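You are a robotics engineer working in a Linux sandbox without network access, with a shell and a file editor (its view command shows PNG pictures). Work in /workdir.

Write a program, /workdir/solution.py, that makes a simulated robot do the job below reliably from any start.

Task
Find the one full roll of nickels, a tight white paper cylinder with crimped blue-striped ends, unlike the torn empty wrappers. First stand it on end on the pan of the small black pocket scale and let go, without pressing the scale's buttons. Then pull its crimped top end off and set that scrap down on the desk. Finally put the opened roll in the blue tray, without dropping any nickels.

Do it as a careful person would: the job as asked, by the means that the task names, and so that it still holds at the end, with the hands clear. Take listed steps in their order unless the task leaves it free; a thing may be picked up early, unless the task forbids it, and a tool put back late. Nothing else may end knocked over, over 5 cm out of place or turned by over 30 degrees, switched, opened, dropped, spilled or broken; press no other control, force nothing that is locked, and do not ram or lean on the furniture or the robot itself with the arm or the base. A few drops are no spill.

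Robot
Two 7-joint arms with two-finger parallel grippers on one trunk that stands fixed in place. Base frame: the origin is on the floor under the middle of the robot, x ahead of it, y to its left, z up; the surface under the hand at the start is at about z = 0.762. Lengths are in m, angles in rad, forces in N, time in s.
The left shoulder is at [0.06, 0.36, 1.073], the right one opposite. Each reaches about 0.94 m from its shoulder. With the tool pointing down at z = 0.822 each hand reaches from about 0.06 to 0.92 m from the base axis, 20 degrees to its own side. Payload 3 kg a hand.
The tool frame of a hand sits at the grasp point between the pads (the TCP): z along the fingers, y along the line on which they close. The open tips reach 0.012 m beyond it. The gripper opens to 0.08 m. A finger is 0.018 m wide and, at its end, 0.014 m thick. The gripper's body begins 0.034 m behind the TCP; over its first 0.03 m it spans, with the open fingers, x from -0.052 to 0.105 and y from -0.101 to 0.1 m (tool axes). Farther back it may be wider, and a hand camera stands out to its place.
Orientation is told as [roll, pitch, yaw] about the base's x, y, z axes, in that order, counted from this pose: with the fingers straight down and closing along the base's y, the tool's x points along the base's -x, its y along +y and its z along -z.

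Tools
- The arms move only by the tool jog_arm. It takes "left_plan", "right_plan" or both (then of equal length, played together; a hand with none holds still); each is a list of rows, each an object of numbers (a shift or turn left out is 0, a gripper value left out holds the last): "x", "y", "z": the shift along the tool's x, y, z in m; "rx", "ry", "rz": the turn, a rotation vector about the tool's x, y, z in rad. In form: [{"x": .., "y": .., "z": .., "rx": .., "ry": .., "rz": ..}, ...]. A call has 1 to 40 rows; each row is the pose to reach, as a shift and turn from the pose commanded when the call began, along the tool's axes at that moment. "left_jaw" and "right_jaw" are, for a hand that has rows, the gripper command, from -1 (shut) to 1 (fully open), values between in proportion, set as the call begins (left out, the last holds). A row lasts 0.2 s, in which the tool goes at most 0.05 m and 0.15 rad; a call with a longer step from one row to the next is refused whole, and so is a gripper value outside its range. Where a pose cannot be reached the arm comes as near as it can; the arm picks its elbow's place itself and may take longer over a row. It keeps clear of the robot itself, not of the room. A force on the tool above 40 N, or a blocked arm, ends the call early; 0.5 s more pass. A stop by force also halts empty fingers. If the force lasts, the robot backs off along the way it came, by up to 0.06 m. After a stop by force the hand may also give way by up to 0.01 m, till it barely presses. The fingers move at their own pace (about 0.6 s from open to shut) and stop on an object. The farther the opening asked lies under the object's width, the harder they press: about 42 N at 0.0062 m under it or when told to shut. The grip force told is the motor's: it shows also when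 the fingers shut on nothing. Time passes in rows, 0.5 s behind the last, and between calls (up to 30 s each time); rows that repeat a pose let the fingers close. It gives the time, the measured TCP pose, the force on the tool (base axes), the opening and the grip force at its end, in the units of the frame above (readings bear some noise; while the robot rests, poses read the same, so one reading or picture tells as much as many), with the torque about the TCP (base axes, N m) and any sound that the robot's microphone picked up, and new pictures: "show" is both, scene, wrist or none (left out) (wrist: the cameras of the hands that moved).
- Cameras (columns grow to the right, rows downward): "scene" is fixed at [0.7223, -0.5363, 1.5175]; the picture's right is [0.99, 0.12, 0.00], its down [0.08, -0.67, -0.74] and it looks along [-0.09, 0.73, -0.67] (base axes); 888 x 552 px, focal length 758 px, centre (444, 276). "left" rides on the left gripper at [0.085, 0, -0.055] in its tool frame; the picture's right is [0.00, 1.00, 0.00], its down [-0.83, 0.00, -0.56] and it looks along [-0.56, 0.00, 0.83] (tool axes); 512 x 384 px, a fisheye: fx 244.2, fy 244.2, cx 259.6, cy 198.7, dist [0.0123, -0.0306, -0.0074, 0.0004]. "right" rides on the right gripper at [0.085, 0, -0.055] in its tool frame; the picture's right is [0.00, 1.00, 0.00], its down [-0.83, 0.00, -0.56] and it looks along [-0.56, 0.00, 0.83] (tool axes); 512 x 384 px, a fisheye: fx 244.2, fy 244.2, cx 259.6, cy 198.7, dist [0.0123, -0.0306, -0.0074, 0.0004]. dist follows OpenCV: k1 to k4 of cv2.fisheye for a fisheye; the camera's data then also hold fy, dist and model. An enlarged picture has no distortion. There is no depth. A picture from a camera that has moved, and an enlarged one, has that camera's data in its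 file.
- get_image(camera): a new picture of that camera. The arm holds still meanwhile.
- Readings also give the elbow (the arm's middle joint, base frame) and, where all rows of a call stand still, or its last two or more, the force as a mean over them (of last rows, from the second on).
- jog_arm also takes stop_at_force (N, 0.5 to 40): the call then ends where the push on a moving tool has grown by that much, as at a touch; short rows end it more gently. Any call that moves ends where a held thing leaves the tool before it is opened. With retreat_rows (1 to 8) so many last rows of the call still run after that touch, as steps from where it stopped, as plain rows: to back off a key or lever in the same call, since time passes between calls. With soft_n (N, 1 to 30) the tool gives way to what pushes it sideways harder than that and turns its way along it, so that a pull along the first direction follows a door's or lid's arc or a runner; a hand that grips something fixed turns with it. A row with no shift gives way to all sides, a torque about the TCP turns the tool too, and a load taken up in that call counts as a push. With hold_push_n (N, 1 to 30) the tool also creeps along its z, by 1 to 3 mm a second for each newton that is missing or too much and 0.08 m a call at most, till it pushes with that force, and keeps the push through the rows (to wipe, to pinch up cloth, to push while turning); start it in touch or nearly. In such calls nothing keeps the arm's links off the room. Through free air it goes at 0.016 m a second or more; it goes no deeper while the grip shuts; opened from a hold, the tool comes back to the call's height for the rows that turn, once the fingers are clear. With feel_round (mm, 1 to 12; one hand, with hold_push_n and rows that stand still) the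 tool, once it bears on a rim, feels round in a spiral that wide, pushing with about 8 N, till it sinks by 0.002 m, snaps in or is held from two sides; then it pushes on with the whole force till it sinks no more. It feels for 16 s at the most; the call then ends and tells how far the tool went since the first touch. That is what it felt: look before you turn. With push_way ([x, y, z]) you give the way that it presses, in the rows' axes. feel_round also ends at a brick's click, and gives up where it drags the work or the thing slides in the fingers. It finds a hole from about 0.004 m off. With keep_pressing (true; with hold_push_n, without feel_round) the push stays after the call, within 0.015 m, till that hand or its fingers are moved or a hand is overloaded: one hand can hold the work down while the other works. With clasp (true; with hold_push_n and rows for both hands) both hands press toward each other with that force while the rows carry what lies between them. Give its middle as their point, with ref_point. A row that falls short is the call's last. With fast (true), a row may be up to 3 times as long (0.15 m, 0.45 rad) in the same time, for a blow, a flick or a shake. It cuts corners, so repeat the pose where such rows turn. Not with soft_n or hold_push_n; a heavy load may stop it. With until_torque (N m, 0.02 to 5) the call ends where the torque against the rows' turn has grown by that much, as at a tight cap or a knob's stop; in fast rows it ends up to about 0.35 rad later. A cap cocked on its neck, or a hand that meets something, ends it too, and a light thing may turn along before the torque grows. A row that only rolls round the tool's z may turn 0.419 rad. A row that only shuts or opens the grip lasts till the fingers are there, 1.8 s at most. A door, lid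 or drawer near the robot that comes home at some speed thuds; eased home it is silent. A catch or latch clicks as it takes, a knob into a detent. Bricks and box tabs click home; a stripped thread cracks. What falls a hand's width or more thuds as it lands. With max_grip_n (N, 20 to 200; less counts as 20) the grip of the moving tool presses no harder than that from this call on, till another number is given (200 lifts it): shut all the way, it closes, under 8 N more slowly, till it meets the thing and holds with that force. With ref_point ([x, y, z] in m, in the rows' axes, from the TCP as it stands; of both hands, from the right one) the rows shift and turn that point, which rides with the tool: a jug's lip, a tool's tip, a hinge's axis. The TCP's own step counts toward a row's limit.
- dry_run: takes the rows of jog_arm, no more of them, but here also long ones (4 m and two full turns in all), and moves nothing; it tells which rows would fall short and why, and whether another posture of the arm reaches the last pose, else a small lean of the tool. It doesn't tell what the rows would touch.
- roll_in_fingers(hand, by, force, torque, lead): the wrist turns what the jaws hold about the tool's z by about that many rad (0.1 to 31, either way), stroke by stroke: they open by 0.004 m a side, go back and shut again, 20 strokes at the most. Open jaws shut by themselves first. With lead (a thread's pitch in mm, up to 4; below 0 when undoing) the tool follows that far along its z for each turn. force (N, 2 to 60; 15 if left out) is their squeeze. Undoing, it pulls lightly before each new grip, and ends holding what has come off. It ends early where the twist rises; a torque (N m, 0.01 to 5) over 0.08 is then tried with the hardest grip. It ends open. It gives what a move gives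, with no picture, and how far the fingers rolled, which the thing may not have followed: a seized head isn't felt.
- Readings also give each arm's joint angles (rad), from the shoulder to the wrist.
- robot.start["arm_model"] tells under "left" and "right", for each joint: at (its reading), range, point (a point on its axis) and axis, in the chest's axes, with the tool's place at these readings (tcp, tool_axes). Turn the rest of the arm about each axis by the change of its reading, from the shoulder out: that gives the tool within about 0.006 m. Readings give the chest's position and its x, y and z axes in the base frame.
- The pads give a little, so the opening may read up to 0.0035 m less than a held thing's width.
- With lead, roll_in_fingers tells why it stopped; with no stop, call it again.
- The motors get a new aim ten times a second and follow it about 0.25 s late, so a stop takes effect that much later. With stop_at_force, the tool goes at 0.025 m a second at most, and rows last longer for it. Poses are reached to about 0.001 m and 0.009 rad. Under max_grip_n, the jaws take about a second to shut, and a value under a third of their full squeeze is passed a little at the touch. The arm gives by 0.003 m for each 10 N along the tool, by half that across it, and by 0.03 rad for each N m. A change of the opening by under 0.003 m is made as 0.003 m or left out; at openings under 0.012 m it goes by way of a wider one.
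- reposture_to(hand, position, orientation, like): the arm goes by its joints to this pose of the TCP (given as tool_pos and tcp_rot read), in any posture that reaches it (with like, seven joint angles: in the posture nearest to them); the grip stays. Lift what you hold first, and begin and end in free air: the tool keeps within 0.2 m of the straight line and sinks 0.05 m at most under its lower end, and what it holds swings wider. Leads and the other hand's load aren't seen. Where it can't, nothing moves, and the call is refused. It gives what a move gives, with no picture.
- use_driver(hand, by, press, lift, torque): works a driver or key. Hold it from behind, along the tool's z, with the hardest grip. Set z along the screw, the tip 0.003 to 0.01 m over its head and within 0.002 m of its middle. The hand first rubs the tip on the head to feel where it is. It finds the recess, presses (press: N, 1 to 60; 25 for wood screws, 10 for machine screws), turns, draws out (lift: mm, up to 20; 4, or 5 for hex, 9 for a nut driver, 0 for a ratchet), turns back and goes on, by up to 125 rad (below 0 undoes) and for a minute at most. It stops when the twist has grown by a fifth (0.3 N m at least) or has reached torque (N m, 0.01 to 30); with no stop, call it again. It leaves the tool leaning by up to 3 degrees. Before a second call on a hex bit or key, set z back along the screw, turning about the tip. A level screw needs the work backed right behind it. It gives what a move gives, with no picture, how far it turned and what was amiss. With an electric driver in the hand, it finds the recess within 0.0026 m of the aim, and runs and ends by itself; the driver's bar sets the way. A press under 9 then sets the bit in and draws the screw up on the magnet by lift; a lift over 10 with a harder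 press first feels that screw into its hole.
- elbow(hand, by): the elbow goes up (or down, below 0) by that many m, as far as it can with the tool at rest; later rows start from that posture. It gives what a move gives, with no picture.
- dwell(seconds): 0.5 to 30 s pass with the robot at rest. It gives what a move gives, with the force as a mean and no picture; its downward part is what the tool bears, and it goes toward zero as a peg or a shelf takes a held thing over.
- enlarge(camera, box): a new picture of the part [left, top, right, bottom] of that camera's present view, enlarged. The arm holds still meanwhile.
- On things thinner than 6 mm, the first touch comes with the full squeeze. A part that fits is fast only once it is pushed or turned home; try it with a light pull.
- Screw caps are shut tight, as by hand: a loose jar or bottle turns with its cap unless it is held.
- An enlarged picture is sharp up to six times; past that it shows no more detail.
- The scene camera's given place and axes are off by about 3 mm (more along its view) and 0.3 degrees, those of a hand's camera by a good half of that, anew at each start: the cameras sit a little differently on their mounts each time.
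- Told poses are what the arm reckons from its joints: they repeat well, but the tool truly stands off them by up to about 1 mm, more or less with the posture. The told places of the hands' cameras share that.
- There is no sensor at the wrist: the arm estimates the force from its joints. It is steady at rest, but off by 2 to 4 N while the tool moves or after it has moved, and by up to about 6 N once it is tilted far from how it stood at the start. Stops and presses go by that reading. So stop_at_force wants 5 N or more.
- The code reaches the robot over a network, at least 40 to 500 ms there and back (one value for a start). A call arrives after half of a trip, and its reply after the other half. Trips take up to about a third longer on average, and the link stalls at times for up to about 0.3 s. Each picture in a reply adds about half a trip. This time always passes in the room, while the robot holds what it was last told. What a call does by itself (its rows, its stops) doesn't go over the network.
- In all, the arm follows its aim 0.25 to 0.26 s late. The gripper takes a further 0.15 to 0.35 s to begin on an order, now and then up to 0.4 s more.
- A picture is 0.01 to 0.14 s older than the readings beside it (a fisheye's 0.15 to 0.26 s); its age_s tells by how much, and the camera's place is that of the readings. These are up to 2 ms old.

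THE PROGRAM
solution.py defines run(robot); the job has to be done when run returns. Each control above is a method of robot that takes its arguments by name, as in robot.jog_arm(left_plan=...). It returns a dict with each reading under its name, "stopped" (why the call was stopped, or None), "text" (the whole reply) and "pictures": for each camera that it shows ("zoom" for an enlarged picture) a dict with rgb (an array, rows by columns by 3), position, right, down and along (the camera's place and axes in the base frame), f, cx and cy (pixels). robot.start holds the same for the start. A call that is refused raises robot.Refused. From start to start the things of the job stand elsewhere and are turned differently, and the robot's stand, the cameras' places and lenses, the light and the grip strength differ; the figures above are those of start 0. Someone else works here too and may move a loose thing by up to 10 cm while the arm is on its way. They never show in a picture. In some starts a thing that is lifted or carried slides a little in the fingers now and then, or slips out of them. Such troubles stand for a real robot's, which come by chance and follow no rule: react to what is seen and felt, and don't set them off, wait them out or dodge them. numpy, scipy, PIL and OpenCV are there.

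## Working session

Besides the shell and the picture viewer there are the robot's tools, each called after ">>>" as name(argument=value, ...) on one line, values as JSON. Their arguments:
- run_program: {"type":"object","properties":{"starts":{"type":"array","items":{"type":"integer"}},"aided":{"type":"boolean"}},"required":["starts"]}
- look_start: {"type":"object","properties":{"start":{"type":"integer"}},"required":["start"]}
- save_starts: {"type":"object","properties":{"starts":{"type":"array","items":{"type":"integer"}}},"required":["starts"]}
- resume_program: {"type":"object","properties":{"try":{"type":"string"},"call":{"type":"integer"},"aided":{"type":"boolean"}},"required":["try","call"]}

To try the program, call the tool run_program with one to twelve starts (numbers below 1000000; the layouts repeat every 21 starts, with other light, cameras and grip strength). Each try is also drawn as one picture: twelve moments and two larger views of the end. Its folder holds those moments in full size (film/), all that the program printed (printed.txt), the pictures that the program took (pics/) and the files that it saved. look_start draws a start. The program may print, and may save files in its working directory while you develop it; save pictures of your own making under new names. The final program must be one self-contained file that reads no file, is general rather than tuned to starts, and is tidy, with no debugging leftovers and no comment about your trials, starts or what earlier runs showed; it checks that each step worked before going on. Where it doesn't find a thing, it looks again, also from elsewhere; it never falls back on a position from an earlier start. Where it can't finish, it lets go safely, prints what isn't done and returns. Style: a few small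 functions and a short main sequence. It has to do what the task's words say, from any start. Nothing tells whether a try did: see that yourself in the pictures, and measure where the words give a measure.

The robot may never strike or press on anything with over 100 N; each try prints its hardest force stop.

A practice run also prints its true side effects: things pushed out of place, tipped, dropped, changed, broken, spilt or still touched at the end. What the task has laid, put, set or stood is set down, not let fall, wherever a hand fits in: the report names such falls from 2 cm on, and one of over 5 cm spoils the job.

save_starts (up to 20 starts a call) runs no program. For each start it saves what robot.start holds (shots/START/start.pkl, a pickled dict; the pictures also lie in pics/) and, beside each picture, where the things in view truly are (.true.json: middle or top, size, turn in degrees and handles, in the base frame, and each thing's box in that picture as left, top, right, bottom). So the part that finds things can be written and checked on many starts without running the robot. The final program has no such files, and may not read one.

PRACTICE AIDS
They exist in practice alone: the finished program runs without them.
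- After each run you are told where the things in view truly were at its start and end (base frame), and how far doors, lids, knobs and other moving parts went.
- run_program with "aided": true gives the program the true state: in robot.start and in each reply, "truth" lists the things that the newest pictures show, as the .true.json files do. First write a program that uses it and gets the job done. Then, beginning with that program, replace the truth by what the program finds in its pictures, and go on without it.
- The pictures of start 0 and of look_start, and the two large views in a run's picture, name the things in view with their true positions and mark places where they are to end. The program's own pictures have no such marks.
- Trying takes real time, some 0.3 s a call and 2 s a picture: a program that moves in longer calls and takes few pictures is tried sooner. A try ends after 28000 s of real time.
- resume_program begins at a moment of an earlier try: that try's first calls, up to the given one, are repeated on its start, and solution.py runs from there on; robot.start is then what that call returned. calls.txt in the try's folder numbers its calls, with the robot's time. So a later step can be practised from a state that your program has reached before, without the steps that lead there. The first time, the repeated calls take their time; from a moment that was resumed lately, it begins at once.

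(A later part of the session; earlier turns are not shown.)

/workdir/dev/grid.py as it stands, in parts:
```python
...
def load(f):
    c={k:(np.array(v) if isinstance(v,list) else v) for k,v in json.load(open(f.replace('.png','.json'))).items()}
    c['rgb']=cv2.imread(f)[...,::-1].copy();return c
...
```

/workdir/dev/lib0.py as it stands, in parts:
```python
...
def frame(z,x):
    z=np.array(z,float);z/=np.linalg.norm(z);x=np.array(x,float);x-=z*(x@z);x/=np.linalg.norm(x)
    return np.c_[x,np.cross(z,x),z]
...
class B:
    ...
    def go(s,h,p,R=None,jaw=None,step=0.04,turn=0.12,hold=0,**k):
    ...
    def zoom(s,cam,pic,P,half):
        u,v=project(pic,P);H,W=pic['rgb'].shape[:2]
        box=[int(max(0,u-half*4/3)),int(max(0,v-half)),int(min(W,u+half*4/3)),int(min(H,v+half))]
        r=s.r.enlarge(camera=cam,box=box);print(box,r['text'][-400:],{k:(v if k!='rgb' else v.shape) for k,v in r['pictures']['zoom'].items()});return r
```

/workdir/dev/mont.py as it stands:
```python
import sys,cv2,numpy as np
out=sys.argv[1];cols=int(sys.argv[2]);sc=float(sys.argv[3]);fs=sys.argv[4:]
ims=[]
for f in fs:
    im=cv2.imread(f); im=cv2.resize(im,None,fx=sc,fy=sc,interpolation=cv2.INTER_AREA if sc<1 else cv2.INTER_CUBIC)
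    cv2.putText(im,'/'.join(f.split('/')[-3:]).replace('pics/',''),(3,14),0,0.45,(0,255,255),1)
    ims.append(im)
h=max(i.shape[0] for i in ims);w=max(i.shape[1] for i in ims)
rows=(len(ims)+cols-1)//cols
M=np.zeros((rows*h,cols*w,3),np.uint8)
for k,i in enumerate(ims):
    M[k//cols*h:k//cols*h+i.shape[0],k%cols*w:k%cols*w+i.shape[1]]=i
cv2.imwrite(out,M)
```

View /workdir/dev/m.png

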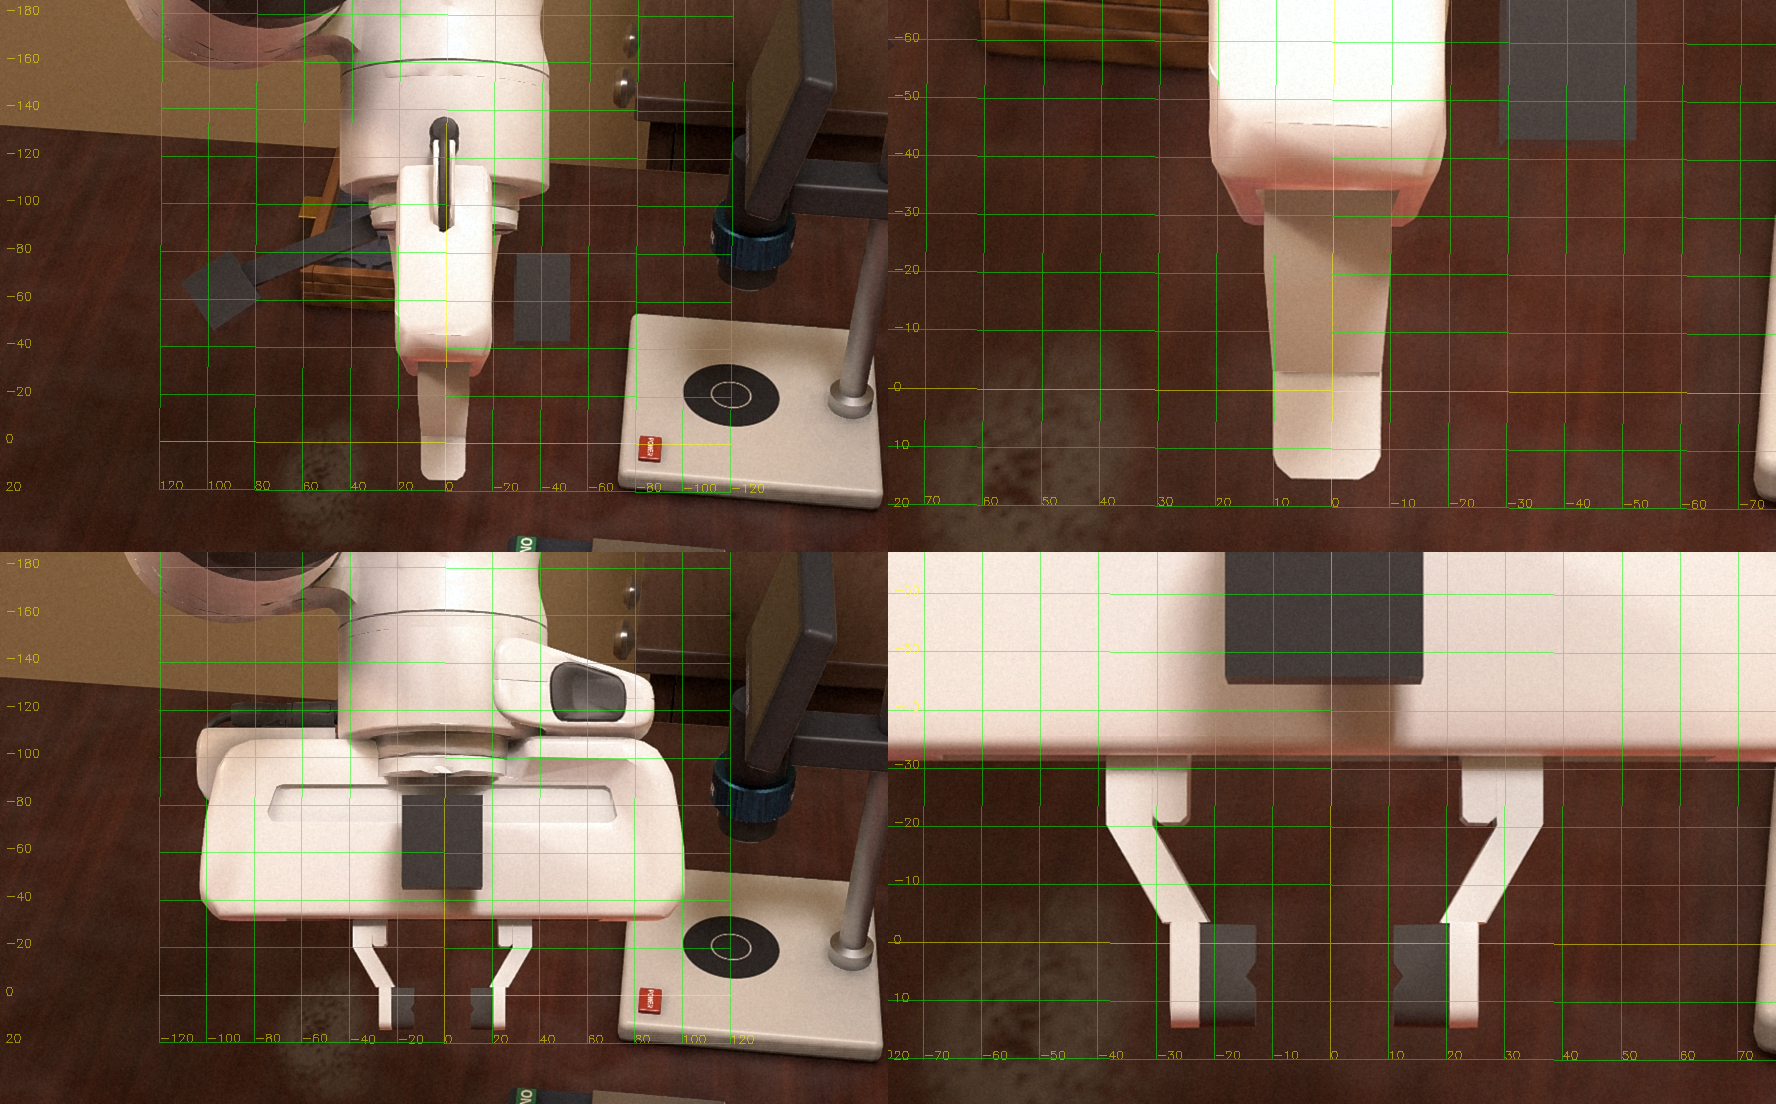

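```bash
cd /workdir; cat > dev/kin.py <<'E'
import sys; sys.path.insert(0,'dev')
from lib0 import *
from scipy.optimize import least_squares
st=pickle.load(open('shots/0/start.pkl','rb'));AM=st['arm_model'];CH=np.array([0,0,1.073])
def fk(h,q):
    m=AM[h];R=np.eye(3);t=np.zeros(3);pts=[]
    for i in range(7):
        a=np.array(m['axis'][i]);a/=np.linalg.norm(a);p=np.array(m['point'][i]);pts.append(R@p+t+CH)
        Ri=Rot.from_rotvec(a*(q[i]-m['at'][i])).as_matrix()
        t=t+R@(p-Ri@p);R=R@Ri
    return R@np.array(m['tcp'])+t+CH,R@np.array(m['tool_axes']).T,pts
def ik(h,p,R,q0,w=0.003):
    rg=np.array(AM[h]['range']);q0=np.clip(q0,rg[:,0]+.06,rg[:,1]-.06)
    def f(q):
        a,b,_=fk(h,q);return np.r_[a-p,0.3*Rot.from_matrix(b@R.T).as_rotvec(),w*(q-q0)]
    r=least_squares(f,q0,bounds=(rg[:,0]+.05,rg[:,1]-.05));return r.x,np.linalg.norm(r.fun[:6])
def side(az,g,high=True):
    az,g=np.radians([az,g]);z=[np.cos(az)*np.cos(g),np.sin(az)*np.cos(g),-np.sin(g)]
    return frame(z,[0,0,1 if high else -1])
if __name__=='__main__':
    q=np.array([0.3,0.5,0.1,1.5,0,2.0,-2.9])
    for n,p,azs in [('roll',[0.873,-0.057,0.807],[0,20,40]),('roll far',[0.93,0.06,0.807],[0,20,40]),('pan',[0.75,0.17,0.825],[10,37,60]),('pan2',[0.75,0.22,0.825],[10,37,60]),('tray',[0.55,0.03,0.811],[20,40,60,90,120]),('tray2',[0.54,-0.2,0.811],[0,20,40,60,90,120]),('meet',[0.55,0,0.92],[45,60,90])]:
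        for az in azs:
            qq,e=ik('right',np.array(p),side(az,35),q);pts=fk('right',qq)[2]
            print(n,az,qq.round(2),round(e,4),'wrist',pts[4].round(3),'elbow',pts[3].round(3))
    q=np.array(AM['left']['at'])
    for az in (-135,-120,-90,-60):
      for hi in (False,True):
        qq,e=ik('left',np.array([0.55,0,0.95]),side(az,15,hi),q+[0,0,0,0,0,0,-3*hi]);pts=fk('left',qq)[2]
        print('pull',az,hi,qq.round(2),round(e,4),'wrist',pts[4].round(3),'elbow',pts[3].round(3))
E
python3 dev/kin.py
```

```text
roll 0 [ 0.78  1.41 -0.71  1.1   0.21 -0.04 -2.43] 0.0001 wrist [ 0.665 -0.114  0.871] elbow [ 0.326 -0.171  1.061]
roll 20 [ 0.37  1.29 -0.04  1.1  -0.09 -0.21 -3.02] 0.0001 wrist [ 0.67  -0.142  0.854] elbow [ 0.366 -0.246  1.08 ]
roll 40 [-0.09  1.44  0.72  1.08 -0.49 -0.03 -3.6 ] 0.0001 wrist [ 0.683 -0.165  0.861] elbow [ 0.385 -0.335  1.052]
roll far 0 [ 0.65  1.63 -0.74  0.47 -0.01  0.33 -2.16] 0.0596 wrist [ 0.681 -0.043  0.897] elbow [ 0.342 -0.216  0.993]
roll far 20 [ 0.51  1.6  -0.23  0.47 -0.    0.14 -2.86] 0.058 wrist [ 0.684 -0.061  0.874] elbow [ 0.343 -0.224  0.983]
roll far 40 [ 0.26  1.65  0.7   0.47 -0.38  0.21 -3.6 ] 0.0584 wrist [ 0.689 -0.07   0.878] elbow [ 0.346 -0.228  0.985]
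pan 10 [ 1.13  1.4  -0.81  1.11  0.05  0.09 -2.15] 0.0002 wrist [0.569 0.063 0.905] elbow [ 0.25  -0.094  1.071]
pan 37 [ 0.67  1.25 -0.05  1.13 -0.09 -0.2  -3.01] 0.0001 wrist [0.581 0.029 0.872] elbow [ 0.318 -0.161  1.094]
pan 60 [ 0.14  1.46  0.83  1.08 -0.61  0.04 -3.6 ] 0.0002 wrist [0.609 0.003 0.879] elbow [ 0.368 -0.254  1.053]
pan2 10 [ 0.91  1.47 -0.53  0.67 -0.46  0.35 -1.88] 0.0002 wrist [0.582 0.105 0.922] elbow [ 0.29  -0.131  1.034]
pan2 37 [ 0.73  1.43 -0.1   0.78 -0.13 -0.03 -2.89] 0.0001 wrist [0.589 0.071 0.874] elbow [ 0.308 -0.15   1.036]
pan2 60 [ 0.31  1.63  0.96  0.72 -0.71  0.2  -3.6 ] 0.0006 wrist [0.608 0.053 0.879] elbow [ 0.337 -0.2    1.008]
tray 20 [ 1.62  1.07 -0.9   2.23  0.01 -0.53 -2.15] 0.024 wrist [ 0.387 -0.085  0.903] elbow [ 0.109 -0.055  1.179]
tray 40 [ 0.52  0.7   0.14  2.2  -0.   -0.53 -3.25] 0.0608 wrist [ 0.406 -0.087  0.913] elbow [ 0.284 -0.217  1.263]
tray 60 [-0.11  0.94  0.63  2.19 -0.46 -0.53 -3.6 ] 0.0216 wrist [ 0.427 -0.14   0.879] elbow [ 0.358 -0.345  1.207]
tray 90 [-0.74  1.68  1.17  2.03 -1.48  0.36 -3.6 ] 0.0175 wrist [ 0.494 -0.178  0.871] elbow [ 0.341 -0.513  1.007]
tray 120 [-0.71  1.68  1.25  2.1  -1.55  0.59 -3.6 ] 0.1458 wrist [ 0.477 -0.149  0.911] elbow [ 0.347 -0.505  1.014]
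tray2 0 [-0.85  0.8   1.07  2.54 -2.66  1.01 -0.83] 0.0002 wrist [ 0.404 -0.265  0.978] elbow [ 0.282 -0.504  1.265]
tray2 20 [-0.06  0.45  0.34  2.58 -0.   -0.53 -3.32] 0.1009 wrist [ 0.385 -0.261  0.957] elbow [ 0.27  -0.345  1.323]
tray2 40 [-0.76  0.82  0.71  2.53 -0.62 -0.53 -3.6 ] 0.0574 wrist [ 0.391 -0.34   0.902] elbow [ 0.296 -0.509  1.244]
tray2 60 [-0.77  0.93  0.63  2.44 -1.08 -0.53 -3.54] 0.0001 wrist [ 0.403 -0.37   0.863] elbow [ 0.304 -0.53   1.208]
tray2 90 [-1.22  1.41  1.02  2.39 -1.57  0.22 -3.6 ] 0.087 wrist [ 0.429 -0.36   0.88 ] elbow [ 0.236 -0.635  1.082]
tray2 120 [-0.65  1.05  0.75  1.93 -2.81 -0.53 -2.38] 0.1357 wrist [ 0.569 -0.343  0.902] elbow [ 0.336 -0.5    1.177]
meet 45 [-0.08  0.51  0.69  2.42 -0.01 -0.53 -3.53] 0.0254 wrist [ 0.388 -0.13   0.996] elbow [ 0.273 -0.324  1.318]
meet 60 [-0.23  0.62  0.69  2.37 -0.58 -0.53 -3.36] 0.0003 wrist [ 0.424 -0.18   0.968] elbow [ 0.301 -0.363  1.293]
meet 90 [-0.9   1.68  1.4   2.18 -1.39  0.59 -3.6 ] 0.0113 wrist [ 0.501 -0.21   0.978] elbow [ 0.318 -0.554  1.025]
pull -135 False [-0.34  0.91  0.85  1.65  0.56  1.4  -2.16] 0.0001 wrist [0.631 0.184 1.051] elbow [0.348 0.395 1.223]
pull -135 True [-0.83  1.68  1.55  2.24 -1.13  0.74 -3.6 ] 0.2335 wrist [0.475 0.168 1.048] elbow [0.333 0.535 1.037]
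pull -120 False [-0.34  0.72  0.77  1.87  0.87  1.2  -2.27] 0.0001 wrist [0.585 0.194 1.059] elbow [0.318 0.39  1.271]
pull -120 True [-0.55  1.31  1.17  1.78 -2.81 -0.53 -2.03] 0.138 wrist [0.591 0.173 0.978] elbow [0.367 0.46  1.124]
pull -90 False [ 0.13  0.37  0.27  2.18  1.69  1.06 -2.53] 0.0002 wrist [0.5   0.181 1.073] elbow [0.243 0.314 1.339]
pull -90 True [-0.58  1.36  1.19  1.67 -2.81 -0.53 -1.9 ] 0.0068 wrist [0.626 0.208 0.977] elbow [0.365 0.47  1.108]
pull -60 False [-0.77  1.39  1.34  2.44 -0.02 -0.53 -1.44] 0.0218 wrist [0.391 0.148 0.996] elbow [0.342 0.52  1.111]
pull -60 True [-0.62  1.02  1.02  2.33 -0.78 -0.53 -3.6 ] 0.0412 wrist [0.44  0.192 0.948] elbow [0.338 0.473 1.203]
```

```bash
cd /workdir; cat > dev/k2.py <<'E'
from kin import *
import sys
g=float(sys.argv[1])
for h in ('right','left'):
  q=np.array([0.3,0.5,0.1,1.5,0,0.5,0.2])
  s=1 if h=='right' else -1
  for n,p,azs in [('roll',[0.873,-0.057,0.807],[0,20,40]),('roll',[0.873,-0.007,0.807],[0,20,40]),('pan',[0.75,0.17,0.825],[10,37,60]),('pan2',[0.75,0.22,0.825],[10,37,60]),('tray',[0.55,0.03,0.811],[20,40,60,90,120]),('tray2',[0.54,-0.2,0.811],[0,20,40,60,90,120]),('meet',[0.55,0,0.92],[45,60,90])]:
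        for az in azs:
            qq,e=ik(h,np.array(p),side(az*s,g,False),q);pts=fk(h,qq)[2]
            print(h,n,az*s,qq.round(2),round(e,3),'wrist',pts[4].round(3),'elbow',pts[3].round(3))
E
cd dev; ln -sfn ../shots shots; python3 k2.py 43
```

```text
right roll 0 [ 0.67  1.31 -0.51  1.09  0.    0.1   0.7 ] 0.0 wrist [ 0.676 -0.114  0.899] elbow [ 0.339 -0.191  1.086]
right roll 20 [ 0.35  1.24 -0.    1.11 -0.1  -0.03  0.1 ] 0.0 wrist [ 0.677 -0.137  0.884] elbow [ 0.366 -0.249  1.096]
right roll 40 [ 0.01  1.33  0.55  1.08 -0.2   0.09 -0.53] 0.0 wrist [ 0.689 -0.153  0.893] elbow [ 0.383 -0.313  1.081]
right roll 0 [ 0.66  1.39 -0.49  0.87 -0.12  0.24  0.84] 0.0 wrist [ 0.682 -0.073  0.905] elbow [ 0.34  -0.193  1.058]
right roll 20 [ 0.44  1.34 -0.07  0.92 -0.09  0.06  0.19] 0.0 wrist [ 0.681 -0.095  0.885] elbow [ 0.358 -0.226  1.065]
right roll 40 [ 0.16  1.39  0.47  0.9  -0.13  0.15 -0.5 ] 0.0 wrist [ 0.689 -0.106  0.892] elbow [ 0.374 -0.271  1.057]
right pan 10 [ 1.    1.28 -0.56  1.07 -0.13  0.22  0.94] 0.0 wrist [0.578 0.068 0.928] elbow [ 0.272 -0.113  1.096]
right pan 37 [ 0.64  1.21  0.    1.13 -0.13 -0.01  0.13] 0.0 wrist [0.588 0.034 0.902] elbow [ 0.32  -0.166  1.108]
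right pan 60 [ 0.27  1.31  0.6   1.09 -0.21  0.15 -0.6 ] 0.0 wrist [0.606 0.021 0.913] elbow [ 0.358 -0.227  1.089]
right pan2 10 [ 0.86  1.5  -0.43  0.54 -0.26  0.5   0.99] 0.001 wrist [0.581 0.115 0.931] elbow [ 0.294 -0.139  1.02 ]
right pan2 37 [ 0.7   1.39 -0.02  0.78 -0.14  0.16  0.19] 0.0 wrist [0.592 0.08  0.903] elbow [ 0.31  -0.151  1.049]
right pan2 60 [ 0.48  1.45  0.5   0.72 -0.06  0.29 -0.63] 0.0 wrist [0.605 0.073 0.914] elbow [ 0.328 -0.176  1.039]
right tray 20 [ 1.31  0.83 -0.56  2.25  0.18 -0.53  0.51] 0.001 wrist [ 0.373 -0.079  0.897] elbow [ 0.175 -0.101  1.235]
right tray 40 [ 0.59  0.69  0.08  2.23 -0.   -0.53 -0.07] 0.024 wrist [ 0.397 -0.093  0.909] elbow [ 0.276 -0.207  1.265]
right tray 60 [ 0.13  0.8   0.39  2.21 -0.48 -0.53 -0.23] 0.0 wrist [ 0.428 -0.142  0.89 ] elbow [ 0.333 -0.292  1.24 ]
right tray 90 [-0.5   1.18  0.99  2.11 -0.62  0.1  -0.94] 0.0 wrist [ 0.479 -0.157  0.914] elbow [ 0.365 -0.448  1.152]
right tray 120 [-0.45  1.18  1.04  1.89 -0.23  0.67 -1.63] 0.0 wrist [ 0.548 -0.142  0.956] elbow [ 0.369 -0.43   1.155]
right tray2 0 [-1.    0.98  1.17  2.52 -2.52  0.99  2.03] 0.0 wrist [ 0.415 -0.279  0.981] elbow [ 0.275 -0.554  1.223]
right tray2 20 [ 0.15  0.45  0.15  2.59 -0.   -0.53 -0.09] 0.064 wrist [ 0.376 -0.258  0.95 ] elbow [ 0.267 -0.316  1.322]
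right tray2 40 [-0.8   0.84  0.92  2.61 -0.01 -0.53 -0.95] 0.029 wrist [ 0.372 -0.281  0.934] elbow [ 0.295 -0.506  1.246]
right tray2 60 [-0.55  0.75  0.45  2.41 -1.15 -0.53 -0.14] 0.0 wrist [ 0.424 -0.377  0.888] elbow [ 0.31  -0.47   1.252]
right tray2 90 [-1.16  1.16  1.09  2.39 -0.54  0.36 -1.35] 0.0 wrist [ 0.454 -0.364  0.938] elbow [ 0.248 -0.61   1.165]
right tray2 120 [-0.96  1.03  1.05  2.14 -0.2   0.85 -1.91] 0.0 wrist [ 0.534 -0.355  0.974] elbow [ 0.286 -0.558  1.201]
right meet 45 [ 0.35  0.4   0.2   2.42 -0.28 -0.48  0.02] 0.0 wrist [ 0.402 -0.151  0.997] elbow [ 0.241 -0.277  1.332]
right meet 60 [-0.15  0.52  0.58  2.32 -0.8  -0.37  0.08] 0.0 wrist [ 0.451 -0.187  0.997] elbow [ 0.281 -0.347  1.313]
right meet 90 [-0.73  1.02  1.23  2.24 -0.51  0.25 -0.93] 0.0 wrist [ 0.479 -0.187  1.023] elbow [ 0.323 -0.492  1.215]
left roll 0 [ 0.65  1.58 -0.55  0.47 -0.05  0.46  0.87] 0.014 wrist [0.671 0.018 0.909] elbow [0.337 0.204 0.999]
left roll -20 [ 0.52  1.57 -0.17  0.48 -0.03  0.28  0.27] 0.008 wrist [0.677 0.041 0.888] elbow [0.341 0.215 0.99 ]
left roll -40 [ 0.38  1.58  0.33  0.48 -0.    0.32 -0.46] 0.009 wrist [0.683 0.049 0.892] elbow [0.343 0.219 0.992]
left roll 0 [ 0.64  1.43 -0.47  0.78 -0.16  0.29  0.87] 0.0 wrist [0.683 0.061 0.907] elbow [0.341 0.197 1.045]
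left roll -20 [ 0.46  1.38 -0.09  0.85 -0.09  0.1   0.22] 0.0 wrist [0.682 0.083 0.885] elbow [0.355 0.222 1.053]
left roll -40 [ 0.21  1.42  0.44  0.83 -0.1   0.18 -0.49] 0.0 wrist [0.69  0.092 0.892] elbow [0.369 0.259 1.046]
left pan -10 [ 0.42  0.82 -0.14  1.95  0.1  -0.44  0.08] 0.0 wrist [0.543 0.214 0.902] elbow [0.327 0.253 1.228]
left pan -37 [-0.26  0.92  0.44  1.88 -0.62 -0.31 -0.09] 0.0 wrist [0.577 0.291 0.902] elbow [0.355 0.403 1.206]
left pan -60 [-0.68  1.18  0.94  1.84 -0.46  0.12 -0.9 ] 0.0 wrist [0.596 0.299 0.926] elbow [0.344 0.503 1.148]
left pan2 -10 [ 0.27  0.8  -0.07  1.99 -0.01 -0.47  0.08] 0.0 wrist [0.543 0.264 0.902] elbow [0.335 0.291 1.234]
left pan2 -37 [-0.45  0.94  0.54  1.91 -0.69 -0.27 -0.16] 0.0 wrist [0.573 0.335 0.903] elbow [0.346 0.45  1.202]
left pan2 -60 [-0.79  1.19  0.98  1.86 -0.42  0.17 -1.  ] 0.0 wrist [0.594 0.342 0.932] elbow [0.327 0.533 1.147]
left tray -20 [ 1.29  0.77 -0.64  2.35  0.01 -0.53  0.6 ] 0.022 wrist [0.383 0.13  0.916] elbow [0.181 0.116 1.253]
left tray -40 [ 0.22  0.66  0.34  2.34 -0.   -0.53 -0.28] 0.034 wrist [0.396 0.141 0.92 ] elbow [0.302 0.277 1.276]
left tray -60 [-0.11  0.79  0.51  2.32 -0.52 -0.53 -0.36] 0.0 wrist [0.42  0.194 0.892] elbow [0.339 0.35  1.243]
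left tray -90 [-0.68  1.18  1.02  2.21 -0.62  0.15 -1.03] 0.0 wrist [0.475 0.212 0.919] elbow [0.344 0.498 1.155]
left tray -120 [-0.6   1.15  1.05  1.98 -0.24  0.7  -1.69] 0.0 wrist [0.547 0.199 0.96 ] elbow [0.353 0.472 1.165]
left tray2 0 [ 1.71  1.18 -0.91  1.71  0.09  0.22  1.27] 0.0 wrist [ 0.371 -0.116  0.933] elbow [0.082 0.043 1.146]
left tray2 -20 [ 1.57  1.09 -0.71  1.79  0.41 -0.13  0.59] 0.0 wrist [ 0.368 -0.085  0.899] elbow [0.113 0.051 1.164]
left tray2 -40 [ 1.08  0.91 -0.18  1.83  0.27 -0.39  0.04] 0.0 wrist [ 0.38  -0.061  0.888] elbow [0.214 0.103 1.203]
left tray2 -60 [ 0.61  0.91  0.21  1.82 -0.29 -0.38 -0.06] 0.0 wrist [ 0.43  -0.02   0.888] elbow [0.295 0.174 1.202]
left tray2 -90 [-0.01  1.22  0.89  1.74 -0.51  0.08 -0.8 ] 0.0 wrist [ 0.477 -0.007  0.907] elbow [0.375 0.298 1.133]
left tray2 -120 [ 0.02  1.26  0.96  1.5  -0.13  0.66 -1.54] 0.0 wrist [ 0.541 -0.023  0.95 ] elbow [0.374 0.288 1.123]
left meet -45 [ 0.35  0.4   0.2   2.41 -0.28 -0.48  0.02] 0.0 wrist [0.402 0.151 0.997] elbow [0.241 0.277 1.332]
left meet -60 [-0.15  0.52  0.58  2.32 -0.8  -0.36  0.08] 0.0 wrist [0.451 0.187 0.997] elbow [0.281 0.347 1.313]
left meet -90 [-0.73  1.02  1.23  2.24 -0.51  0.25 -0.93] 0.0 wrist [0.48  0.187 1.023] elbow [0.323 0.492 1.215]
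```

```bash
cd /workdir; cat >> dev/lib0.py <<'E'
def side(az,g):
    az,g=np.radians([az,g]);z=[np.cos(az)*np.cos(g),np.sin(az)*np.cos(g),-np.sin(g)]
    return frame(z,[0,0,-1])
def fwd(az): return np.array([np.cos(np.radians(az)),np.sin(np.radians(az)),0])
UP=np.array([0,0,1.])
def tr(r,*names):
    out={}
    for t in r.get('truth',[]):
        if t['name'] in ('nickel roll','crimped wrapper end','coin tray','scale pan') or (t['name']=='nickel' and abs(t['centre'][0]-0.648)>0.006):
            print('   T',t['name'],t.get('centre') or t.get('top'),'tilt',t.get('tilt'),t.get('foot_top_z'),t.get('now',''))
            out[t['name']]=t
    return out
E
cat dev/lib0.py > solution.py; cat >> solution.py <<'E'
def run(robot):
    b=B(robot);T=tr(robot.start)
    roll=np.array(T['nickel roll']['centre']);pan=np.array(T['scale pan'].get('top') or T['scale pan']['centre']);pan[2]=0.78
    az=15;R=side(az,50);g=np.r_[roll[:2],0.762+0.052]-0.004*fwd(az)
    b.go('right',g-0.10*R[:,2]+0.03*UP,R)
    r=b.go('right',g-0.06*R[:,2],R,show='wrist');tr(r)
    b.zoom('right',r['pictures']['right'],roll,80)
    b.go('right',g,R,step=0.015)
    r=b.go('right',g,R,jaw=-1,hold=5,show='wrist');tr(r)
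    r=b.go('right',g+0.05*UP,R,step=0.015,hold=3,show='wrist');tr(r)
    az=37;R=side(az,50);g=pan+0.052*UP-0.004*fwd(az)
    r=b.go('right',g+0.03*UP,R,step=0.02,hold=3,show='both');tr(r)
    r=b.go('right',g+0.006*UP,R,step=0.01,hold=3,show='wrist');tr(r)
    r=b.go('right',g-0.006*UP,R,step=0.001,stop_at_force=5,show='wrist');tr(r);print(r['text'])
    g=b.cmd['right'][0]
    r=b.go('right',g,R,jaw=0.5,hold=5,show='wrist');tr(r)
    r=b.go('right',g-0.06*R[:,2],R,step=0.015,hold=3,show='both');tr(r)
    b.zoom('right',r['pictures']['right'],pan+0.04*UP,90)
    b.zoom('scene',r['pictures']['scene'],pan+0.03*UP,50)
E
```

```text
(no output)
```

>>> run_program(starts=[1], aided=true)

```text
start 1: the program ran to its end; ended at 27 s after 13 calls; force stops 0; side effects: none; picture: runs/005_start1/film.png
truly, at the start (base frame, m): nickel roll middle [0.873, -0.107, 0.803], turned -90.0 degrees; scale pan top [0.75, 0.12, 0.78], turned -90.0 degrees; coin tray middle [0.541, -0.167, 0.776], turned 3.0 degrees; nickel middle [0.648, -0.301, 0.763], turned -90.0 degrees; nickel middle [0.65, -0.36, 0.763], turned -80.0 degrees; nickel middle [0.65, -0.237, 0.763], turned -10.0 degrees; nickel middle [0.65, -0.427, 0.763], turned -100.0 degrees; nickel middle [0.649, -0.213, 0.763], turned -5.0 degrees; nickel middle [0.649, -0.45, 0.763], turned -75.0 degrees; small loupe lens middle [0.713, -0.378, 0.771], turned to -0.0 degrees (shut 0.0, open -170.0); folding loupe middle [0.72, -0.369, 0.771], turned -90.0 degrees; nickel middle [0.648, -0.186, 0.763], turned -12.0 degrees; nickel middle [0.649, -0.473, 0.763], turned -85.0 degrees; large loupe lens middle [0.734, -0.337, 0.771], turned to -145.0 degrees (shut 0.0, open -170.0); nickel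 middle [0.646, -0.16, 0.763], turned -20.0 degrees; scale power button middle [0.678, 0.148, 0.775], slid to -0.0 (shut 0.0, open 0.002)
truly, at the end (base frame, m): nickel roll middle [0.748, 0.119, 0.818], turned -68.0 degrees; scale pan top [0.75, 0.12, 0.778], turned -90.0 degrees; coin tray middle [0.541, -0.167, 0.776], turned 3.0 degrees; crimped wrapper end middle [0.748, 0.119, 0.851], turned -68.0 degrees; scale pan middle [0.75, 0.12, 0.777], slid to 0.002 (shut 0.0, open 0.003); scale tare button middle [0.678, 0.092, 0.775], slid to -0.0 (shut 0.0, open 0.002); pocket scale middle [0.73, 0.12, 0.767], turned -90.0 degrees; scale power button middle [0.678, 0.148, 0.775], slid to -0.0 (shut 0.0, open 0.002); microscope power button middle [0.742, 0.235, 0.777], slid to -0.0 (shut 0.0, open 0.002); focus ring middle [0.788, 0.29, 0.896], turned to 0.0 degrees (shut 0.0, open 180.0); coin microscope middle [0.8, 0.29, 0.896], turned -90.0 degrees; torn coin wrapper middle [0.95, 0.077, 0.779], turned -90.0 degrees; torn coin wrapper middle [0.945, 0.049, 0.787], turned -90.0 degrees; nickel middle [0.644, -0.136, 0.763], turned -15.0 degrees; nickel middle [0.646, -0.16, 0.763], turned -20.0 degrees; torn coin wrapper middle [0.995, -0.019, 0.791], turned -65.0 degrees
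truly, parts that move: small loupe lens turns from 0 (shut) to -170 (open) degrees: -0 at the start, -0 to -0 on the way, -0 at the end; large loupe lens turns from 0 (shut) to -170 (open) degrees: -145 at the start, -145 to -145 on the way, -145 at the end; scale power button slides from 0 (shut) to 2 (open) mm: -0 at the start, -0 to -0 on the way, -0 at the end; scale pan slides from 0 (shut) to 3 (open) mm: 0 at the start, 0 to 3 on the way, 2 at the end; scale tare button slides from 0 (shut) to 2 (open) mm: -0 at the start, -0 to -0 on the way, -0 at the end; microscope power button slides from 0 (shut) to 2 (open) mm: -0 at the start, -0 to -0 on the way, -0 at the end; focus ring turns from 0 (shut) to 180 (open) degrees: 0 at the start, 0 to 0 on the way, 0 at the end
.1697, 1.0737]
left_tcp_rot: [0.0, 0.002, -0.002]
left_wrist_force: [0.3, -1.2, -1.4]
left_torque: [0.06, 0.07, 0.04]
left_finger_gap: 0.0801
left_grip_force: 0.0
left_joint angles: [0.302, -0.171, 0.093, 2.257, 0.017, 1.056, 0.382]
left_elbow: [0.084, 0.345, 1.3981]
right_tool_pos: [0.7469, 0.1175, 0.829]
right_tcp_rot: [-0.005, -0.705, 0.649]
right_wrist_force: [-1.0, 1.3, 2.5]
right_torque: [0.05, 0.09, -0.35]
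right_finger_gap: 0.0234
right_grip_force: 38.2
right_joint angles: [0.499, 1.061, 0.108, 1.337, -0.3, 0.045, 0.164]
right_elbow: [0.333, -0.201, 1.1547]
right joints allow a turn about the tool's z of: [2.618, -4.363]
chest position: [-0.0002, 0.0, 1.0729]
chest axes: [[1.0, 0.0, 0.0], [0.0, 1.0, 0.0], [0.0, 0.0, 1.0]]
stopped in row 13 (right hand): the force on the tool changed by as much as was asked; the commanded pose now lies on the row's line, as far along as the tool got
right go [0.7469 0.1175 0.829 ] err [ 0.0002  0.     -0.0003] [-0.0039  0.0071  0.0014] None F [-0.3, 0.8, 1.7] gap 0.0603 0.1 q [0.487, 1.063, 0.127, 1.33, -0.298, 0.066, 0.154]
   T nickel roll [0.748, 0.119, 0.818] tilt 0 [0.778, 0.857] 
   T scale pan [0.75, 0.12, 0.778] tilt None None 
   T coin tray [0.541, -0.167, 0.776] tilt 0 [0.763, 0.79] 
   T crimped wrapper end [0.748, 0.119, 0.851] tilt 0 [0.844, 0.858] 
   T scale pan [0.75, 0.12, 0.777] tilt None None 0.002
right go [0.7161 0.0943 0.875 ] err [-0.0001 -0.0004 -0.0001] [-0.0039  0.0071  0.0014] None F [0.4, 0.3, 1.5] gap 0.0603 0.0 q [0.475, 0.848, 0.115, 1.6, -0.305, 0.007, 0.18]
   T nickel roll [0.748, 0.119, 0.818] tilt 0 [0.778, 0.857] 
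   T scale pan [0.75, 0.12, 0.778] tilt None None 
   T coin tray [0.541, -0.167, 0.776] tilt 0 [0.763, 0.79] 
   T crimped wrapper end [0.748, 0.119, 0.851] tilt 0 [0.844, 0.858] 
   T scale pan [0.75, 0.12, 0.777] tilt None None 0.002
[138, 106, 378, 286] 1.85 times; it has an f, cx and cy of its own {'position': array([0.6356, 0.0341, 0.8628]), 'right': array([-0.6019,  0.7985,  0.006 ]), 'down': array([0.2251, 0.1625, 0.9607]), 'along': array([ 0.7661,  0.5797, -0.2776]), 'f': 452.1, 'cx': 259.9, 'cy': 262.3, 'age_s': 0.204, 'rgb': (512, 512, 3)}
[422, 431, 555, 531] 5.52 times; it has an f, cx and cy of its own {'position': array([1.0414, 0.2965, 1.4786]), 'right': array([-0.6415,  0.7671,  0.    ]), 'down': array([ 0.5426,  0.4537, -0.7069]), 'along': array([-0.5423, -0.4535, -0.7073]), 'f': 3435.5, 'cx': 198.4, 'cy': -855.6, 'age_s': 0.073, 'rgb': (552, 888, 3)}
```

```bash
cd /workdir; grep -E "^right go|T nickel|T scale pan.*None 0|T crimp" runs/005_start1/printed.txt | cut -c1-200; R=runs/005_start1/pics; ls $R/*.png | tr '\n' ' '; python3 dev/mont.py dev/m.png 4 0.9 $R/002_right.png $R/003_zoom.png $R/005_right.png $R/006_right.png $R/007_right.png $R/009_right.png $R/011_right.png $R/012_zoom.png
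```

```text
   T nickel roll [0.873, -0.107, 0.803] tilt 5 [0.762, 0.843] 
right go [ 0.807  -0.1247  0.9206] err [-0.0003  0.0002 -0.0001] [-0.0009  0.0051  0.0037] None F [-0.4, 0.1, 0.6] gap 0.0801 0.0 q [0.286, 0.71, -0.007, 1.707, -0.257, 0.033, 0.278]
right go [ 0.8319 -0.118   0.86  ] err [-0.0004 -0.0004 -0.0001] [-0.0009  0.0031  0.0037] None F [-0.3, 0.1, 0.7] gap 0.0801 0.0 q [0.291, 0.902, -0.016, 1.536, -0.246, 0.009, 0.272]
   T nickel roll [0.873, -0.107, 0.803] tilt 5 [0.762, 0.843] 
   T crimped wrapper end [0.875, -0.108, 0.836] tilt 5 [0.828, 0.844] 
right go [ 0.8691 -0.108   0.814 ] err [ 0.0004 -0.0007  0.0002] [-0.0009  0.0031  0.0037] None F [-1.2, 1.0, 1.2] gap 0.0801 0.1 q [0.274, 1.126, 0.012, 1.239, -0.23, 0.084, 0.239]
right go [ 0.8691 -0.108   0.814 ] err [-0.0004  0.      0.0007] [-0.0034  0.0021  0.0068] None F [-0.3, 2.3, 3.7] gap 0.0234 37.7 q [0.274, 1.124, 0.014, 1.244, -0.23, 0.079, 0.241]
   T nickel roll [0.873, -0.108, 0.803] tilt 4 [0.763, 0.843] 
   T crimped wrapper end [0.875, -0.108, 0.836] tilt 4 [0.829, 0.844] 
right go [ 0.8691 -0.108   0.864 ] err [-0.0005 -0.0002 -0.0002] [-0.0009  0.0031  0.0037] None F [0.2, 1.2, -0.5] gap 0.0234 38.2 q [0.267, 1.012, 0.024, 1.314, -0.229, 0.126, 0.232]
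   T nickel roll [0.873, -0.108, 0.852] tilt 4 [0.812, 0.892] 
   T crimped wrapper end [0.875, -0.108, 0.886] tilt 4 [0.878, 0.893] 
right go [0.7468 0.1176 0.862 ] err [-0.0003 -0.0003 -0.0009] [ 0.0029 -0.0019 -0.0025] None F [0.5, 0.8, -0.7] gap 0.0234 38.2 q [0.485, 0.99, 0.127, 1.377, -0.302, 0.086, 0.161]
   T nickel roll [0.751, 0.119, 0.849] tilt 3 [0.809, 0.89] 
   T crimped wrapper end [0.752, 0.12, 0.883] tilt 3 [0.875, 0.891] 
   T scale pan [0.75, 0.12, 0.779] tilt None None 0.0
right go [0.7468 0.1176 0.838 ] err [ 0.0004 -0.0005 -0.0006] [ 0.0029 -0.0019 -0.0025] None F [-0.2, 0.3, -1.1] gap 0.0234 38.3 q [0.494, 1.042, 0.117, 1.346, -0.302, 0.063, 0.161]
   T nickel roll [0.751, 0.119, 0.826] tilt 3 [0.785, 0.866] 
   T crimped wrapper end [0.753, 0.12, 0.859] tilt 3 [0.852, 0.867] 
   T scale pan [0.75, 0.12, 0.779] tilt None None 0.0
right go [0.7468 0.1176 0.826 ] err [ 0.0001 -0.0001  0.003 ] [ 0.0029 -0.0069 -0.0024] stopped in row 13 (right hand): the force on the tool changed by as much as was asked; the commanded pose now li
   T nickel roll [0.751, 0.12, 0.817] tilt 3 [0.777, 0.857] 
   T crimped wrapper end [0.752, 0.121, 0.851] tilt 3 [0.843, 0.859] 
   T scale pan [0.75, 0.12, 0.776] tilt None None 0.003
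right go [0.7469 0.1175 0.829 ] err [ 0.0002  0.     -0.0003] [-0.0039  0.0071  0.0014] None F [-0.3, 0.8, 1.7] gap 0.0603 0.1 q [0.487, 1.063, 0.127, 1.33, -0.298, 0.066, 0.154]
   T nickel roll [0.748, 0.119, 0.818] tilt 0 [0.778, 0.857] 
   T crimped wrapper end [0.748, 0.119, 0.851] tilt 0 [0.844, 0.858] 
   T scale pan [0.75, 0.12, 0.777] tilt None None 0.002
right go [0.7161 0.0943 0.875 ] err [-0.0001 -0.0004 -0.0001] [-0.0039  0.0071  0.0014] None F [0.4, 0.3, 1.5] gap 0.0603 0.0 q [0.475, 0.848, 0.115, 1.6, -0.305, 0.007, 0.18]
   T nickel roll [0.748, 0.119, 0.818] tilt 0 [0.778, 0.857] 
   T crimped wrapper end [0.748, 0.119, 0.851] tilt 0 [0.844, 0.858] 
   T scale pan [0.75, 0.12, 0.777] tilt None None 0.002
runs/005_start1/pics/000_left.png runs/005_start1/pics/000_right.png runs/005_start1/pics/000_scene.png runs/005_start1/pics/002_right.png runs/005_start1/pics/003_zoom.png runs/005_start1/pics/006_right.png runs/005_start1/pics/007_right.png runs/005_start1/pics/008_right.png runs/005_start1/pics/008_scene.png runs/005_start1/pics/009_right.png runs/005_start1/pics/010_right.png runs/005_start1/pics/012_right.png runs/005_start1/pics/013_right.png runs/005_start1/pics/013_scene.png runs/005_start1/pics/014_zoom.png runs/005_start1/pics/015_zoom.png [ WARN:0@0.041] global loadsave.cpp:275 findDecoder imread_('runs/005_start1/pics/005_right.png'): can't open/read file: check file path/integrity
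Traceback (most recent call last):
  File "/workdir/dev/mont.py", line 5, in <module>
    im=cv2.imread(f); im=cv2.resize(im,None,fx=sc,fy=sc,interpolation=cv2.INTER_AREA if sc<1 else cv2.INTER_CUBIC)
                         ~~~~~~~~~~^^^^^^^^^^^^^^^^^^^^^^^^^^^^^^^^^^^^^^^^^^^^^^^^^^^^^^^^^^^^^^^^^^^^^^^^^^^^^^^
cv2.error: OpenCV(4.12.0) /io/opencv/modules/imgproc/src/resize.cpp:4208: error: (-215:Assertion failed) !ssize.empty() in function 'resize'
```

View /workdir/dev/m.png

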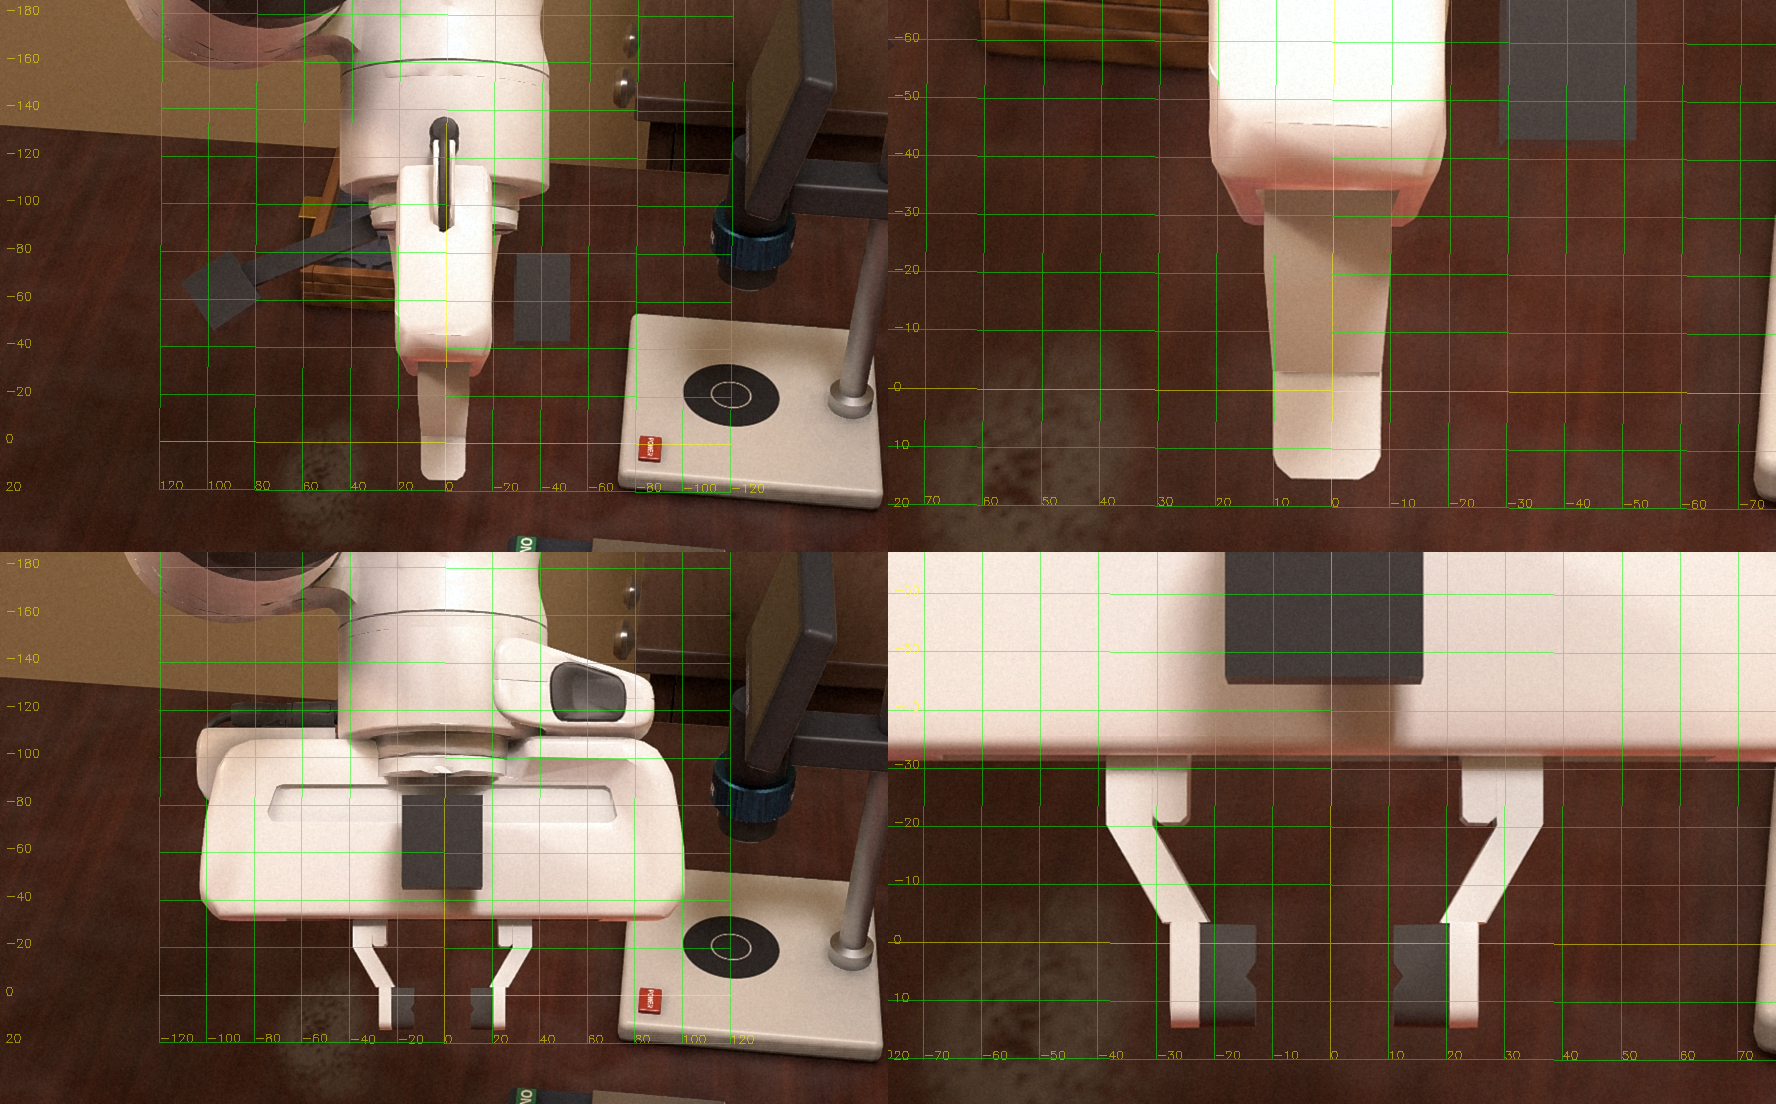

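```bash
cd /workdir; R=runs/005_start1/pics; python3 dev/mont.py dev/m.png 3 0.9 $R/002_right.png $R/003_zoom.png $R/007_right.png $R/009_right.png $R/013_right.png $R/014_zoom.png
```

```text
(no output)
```

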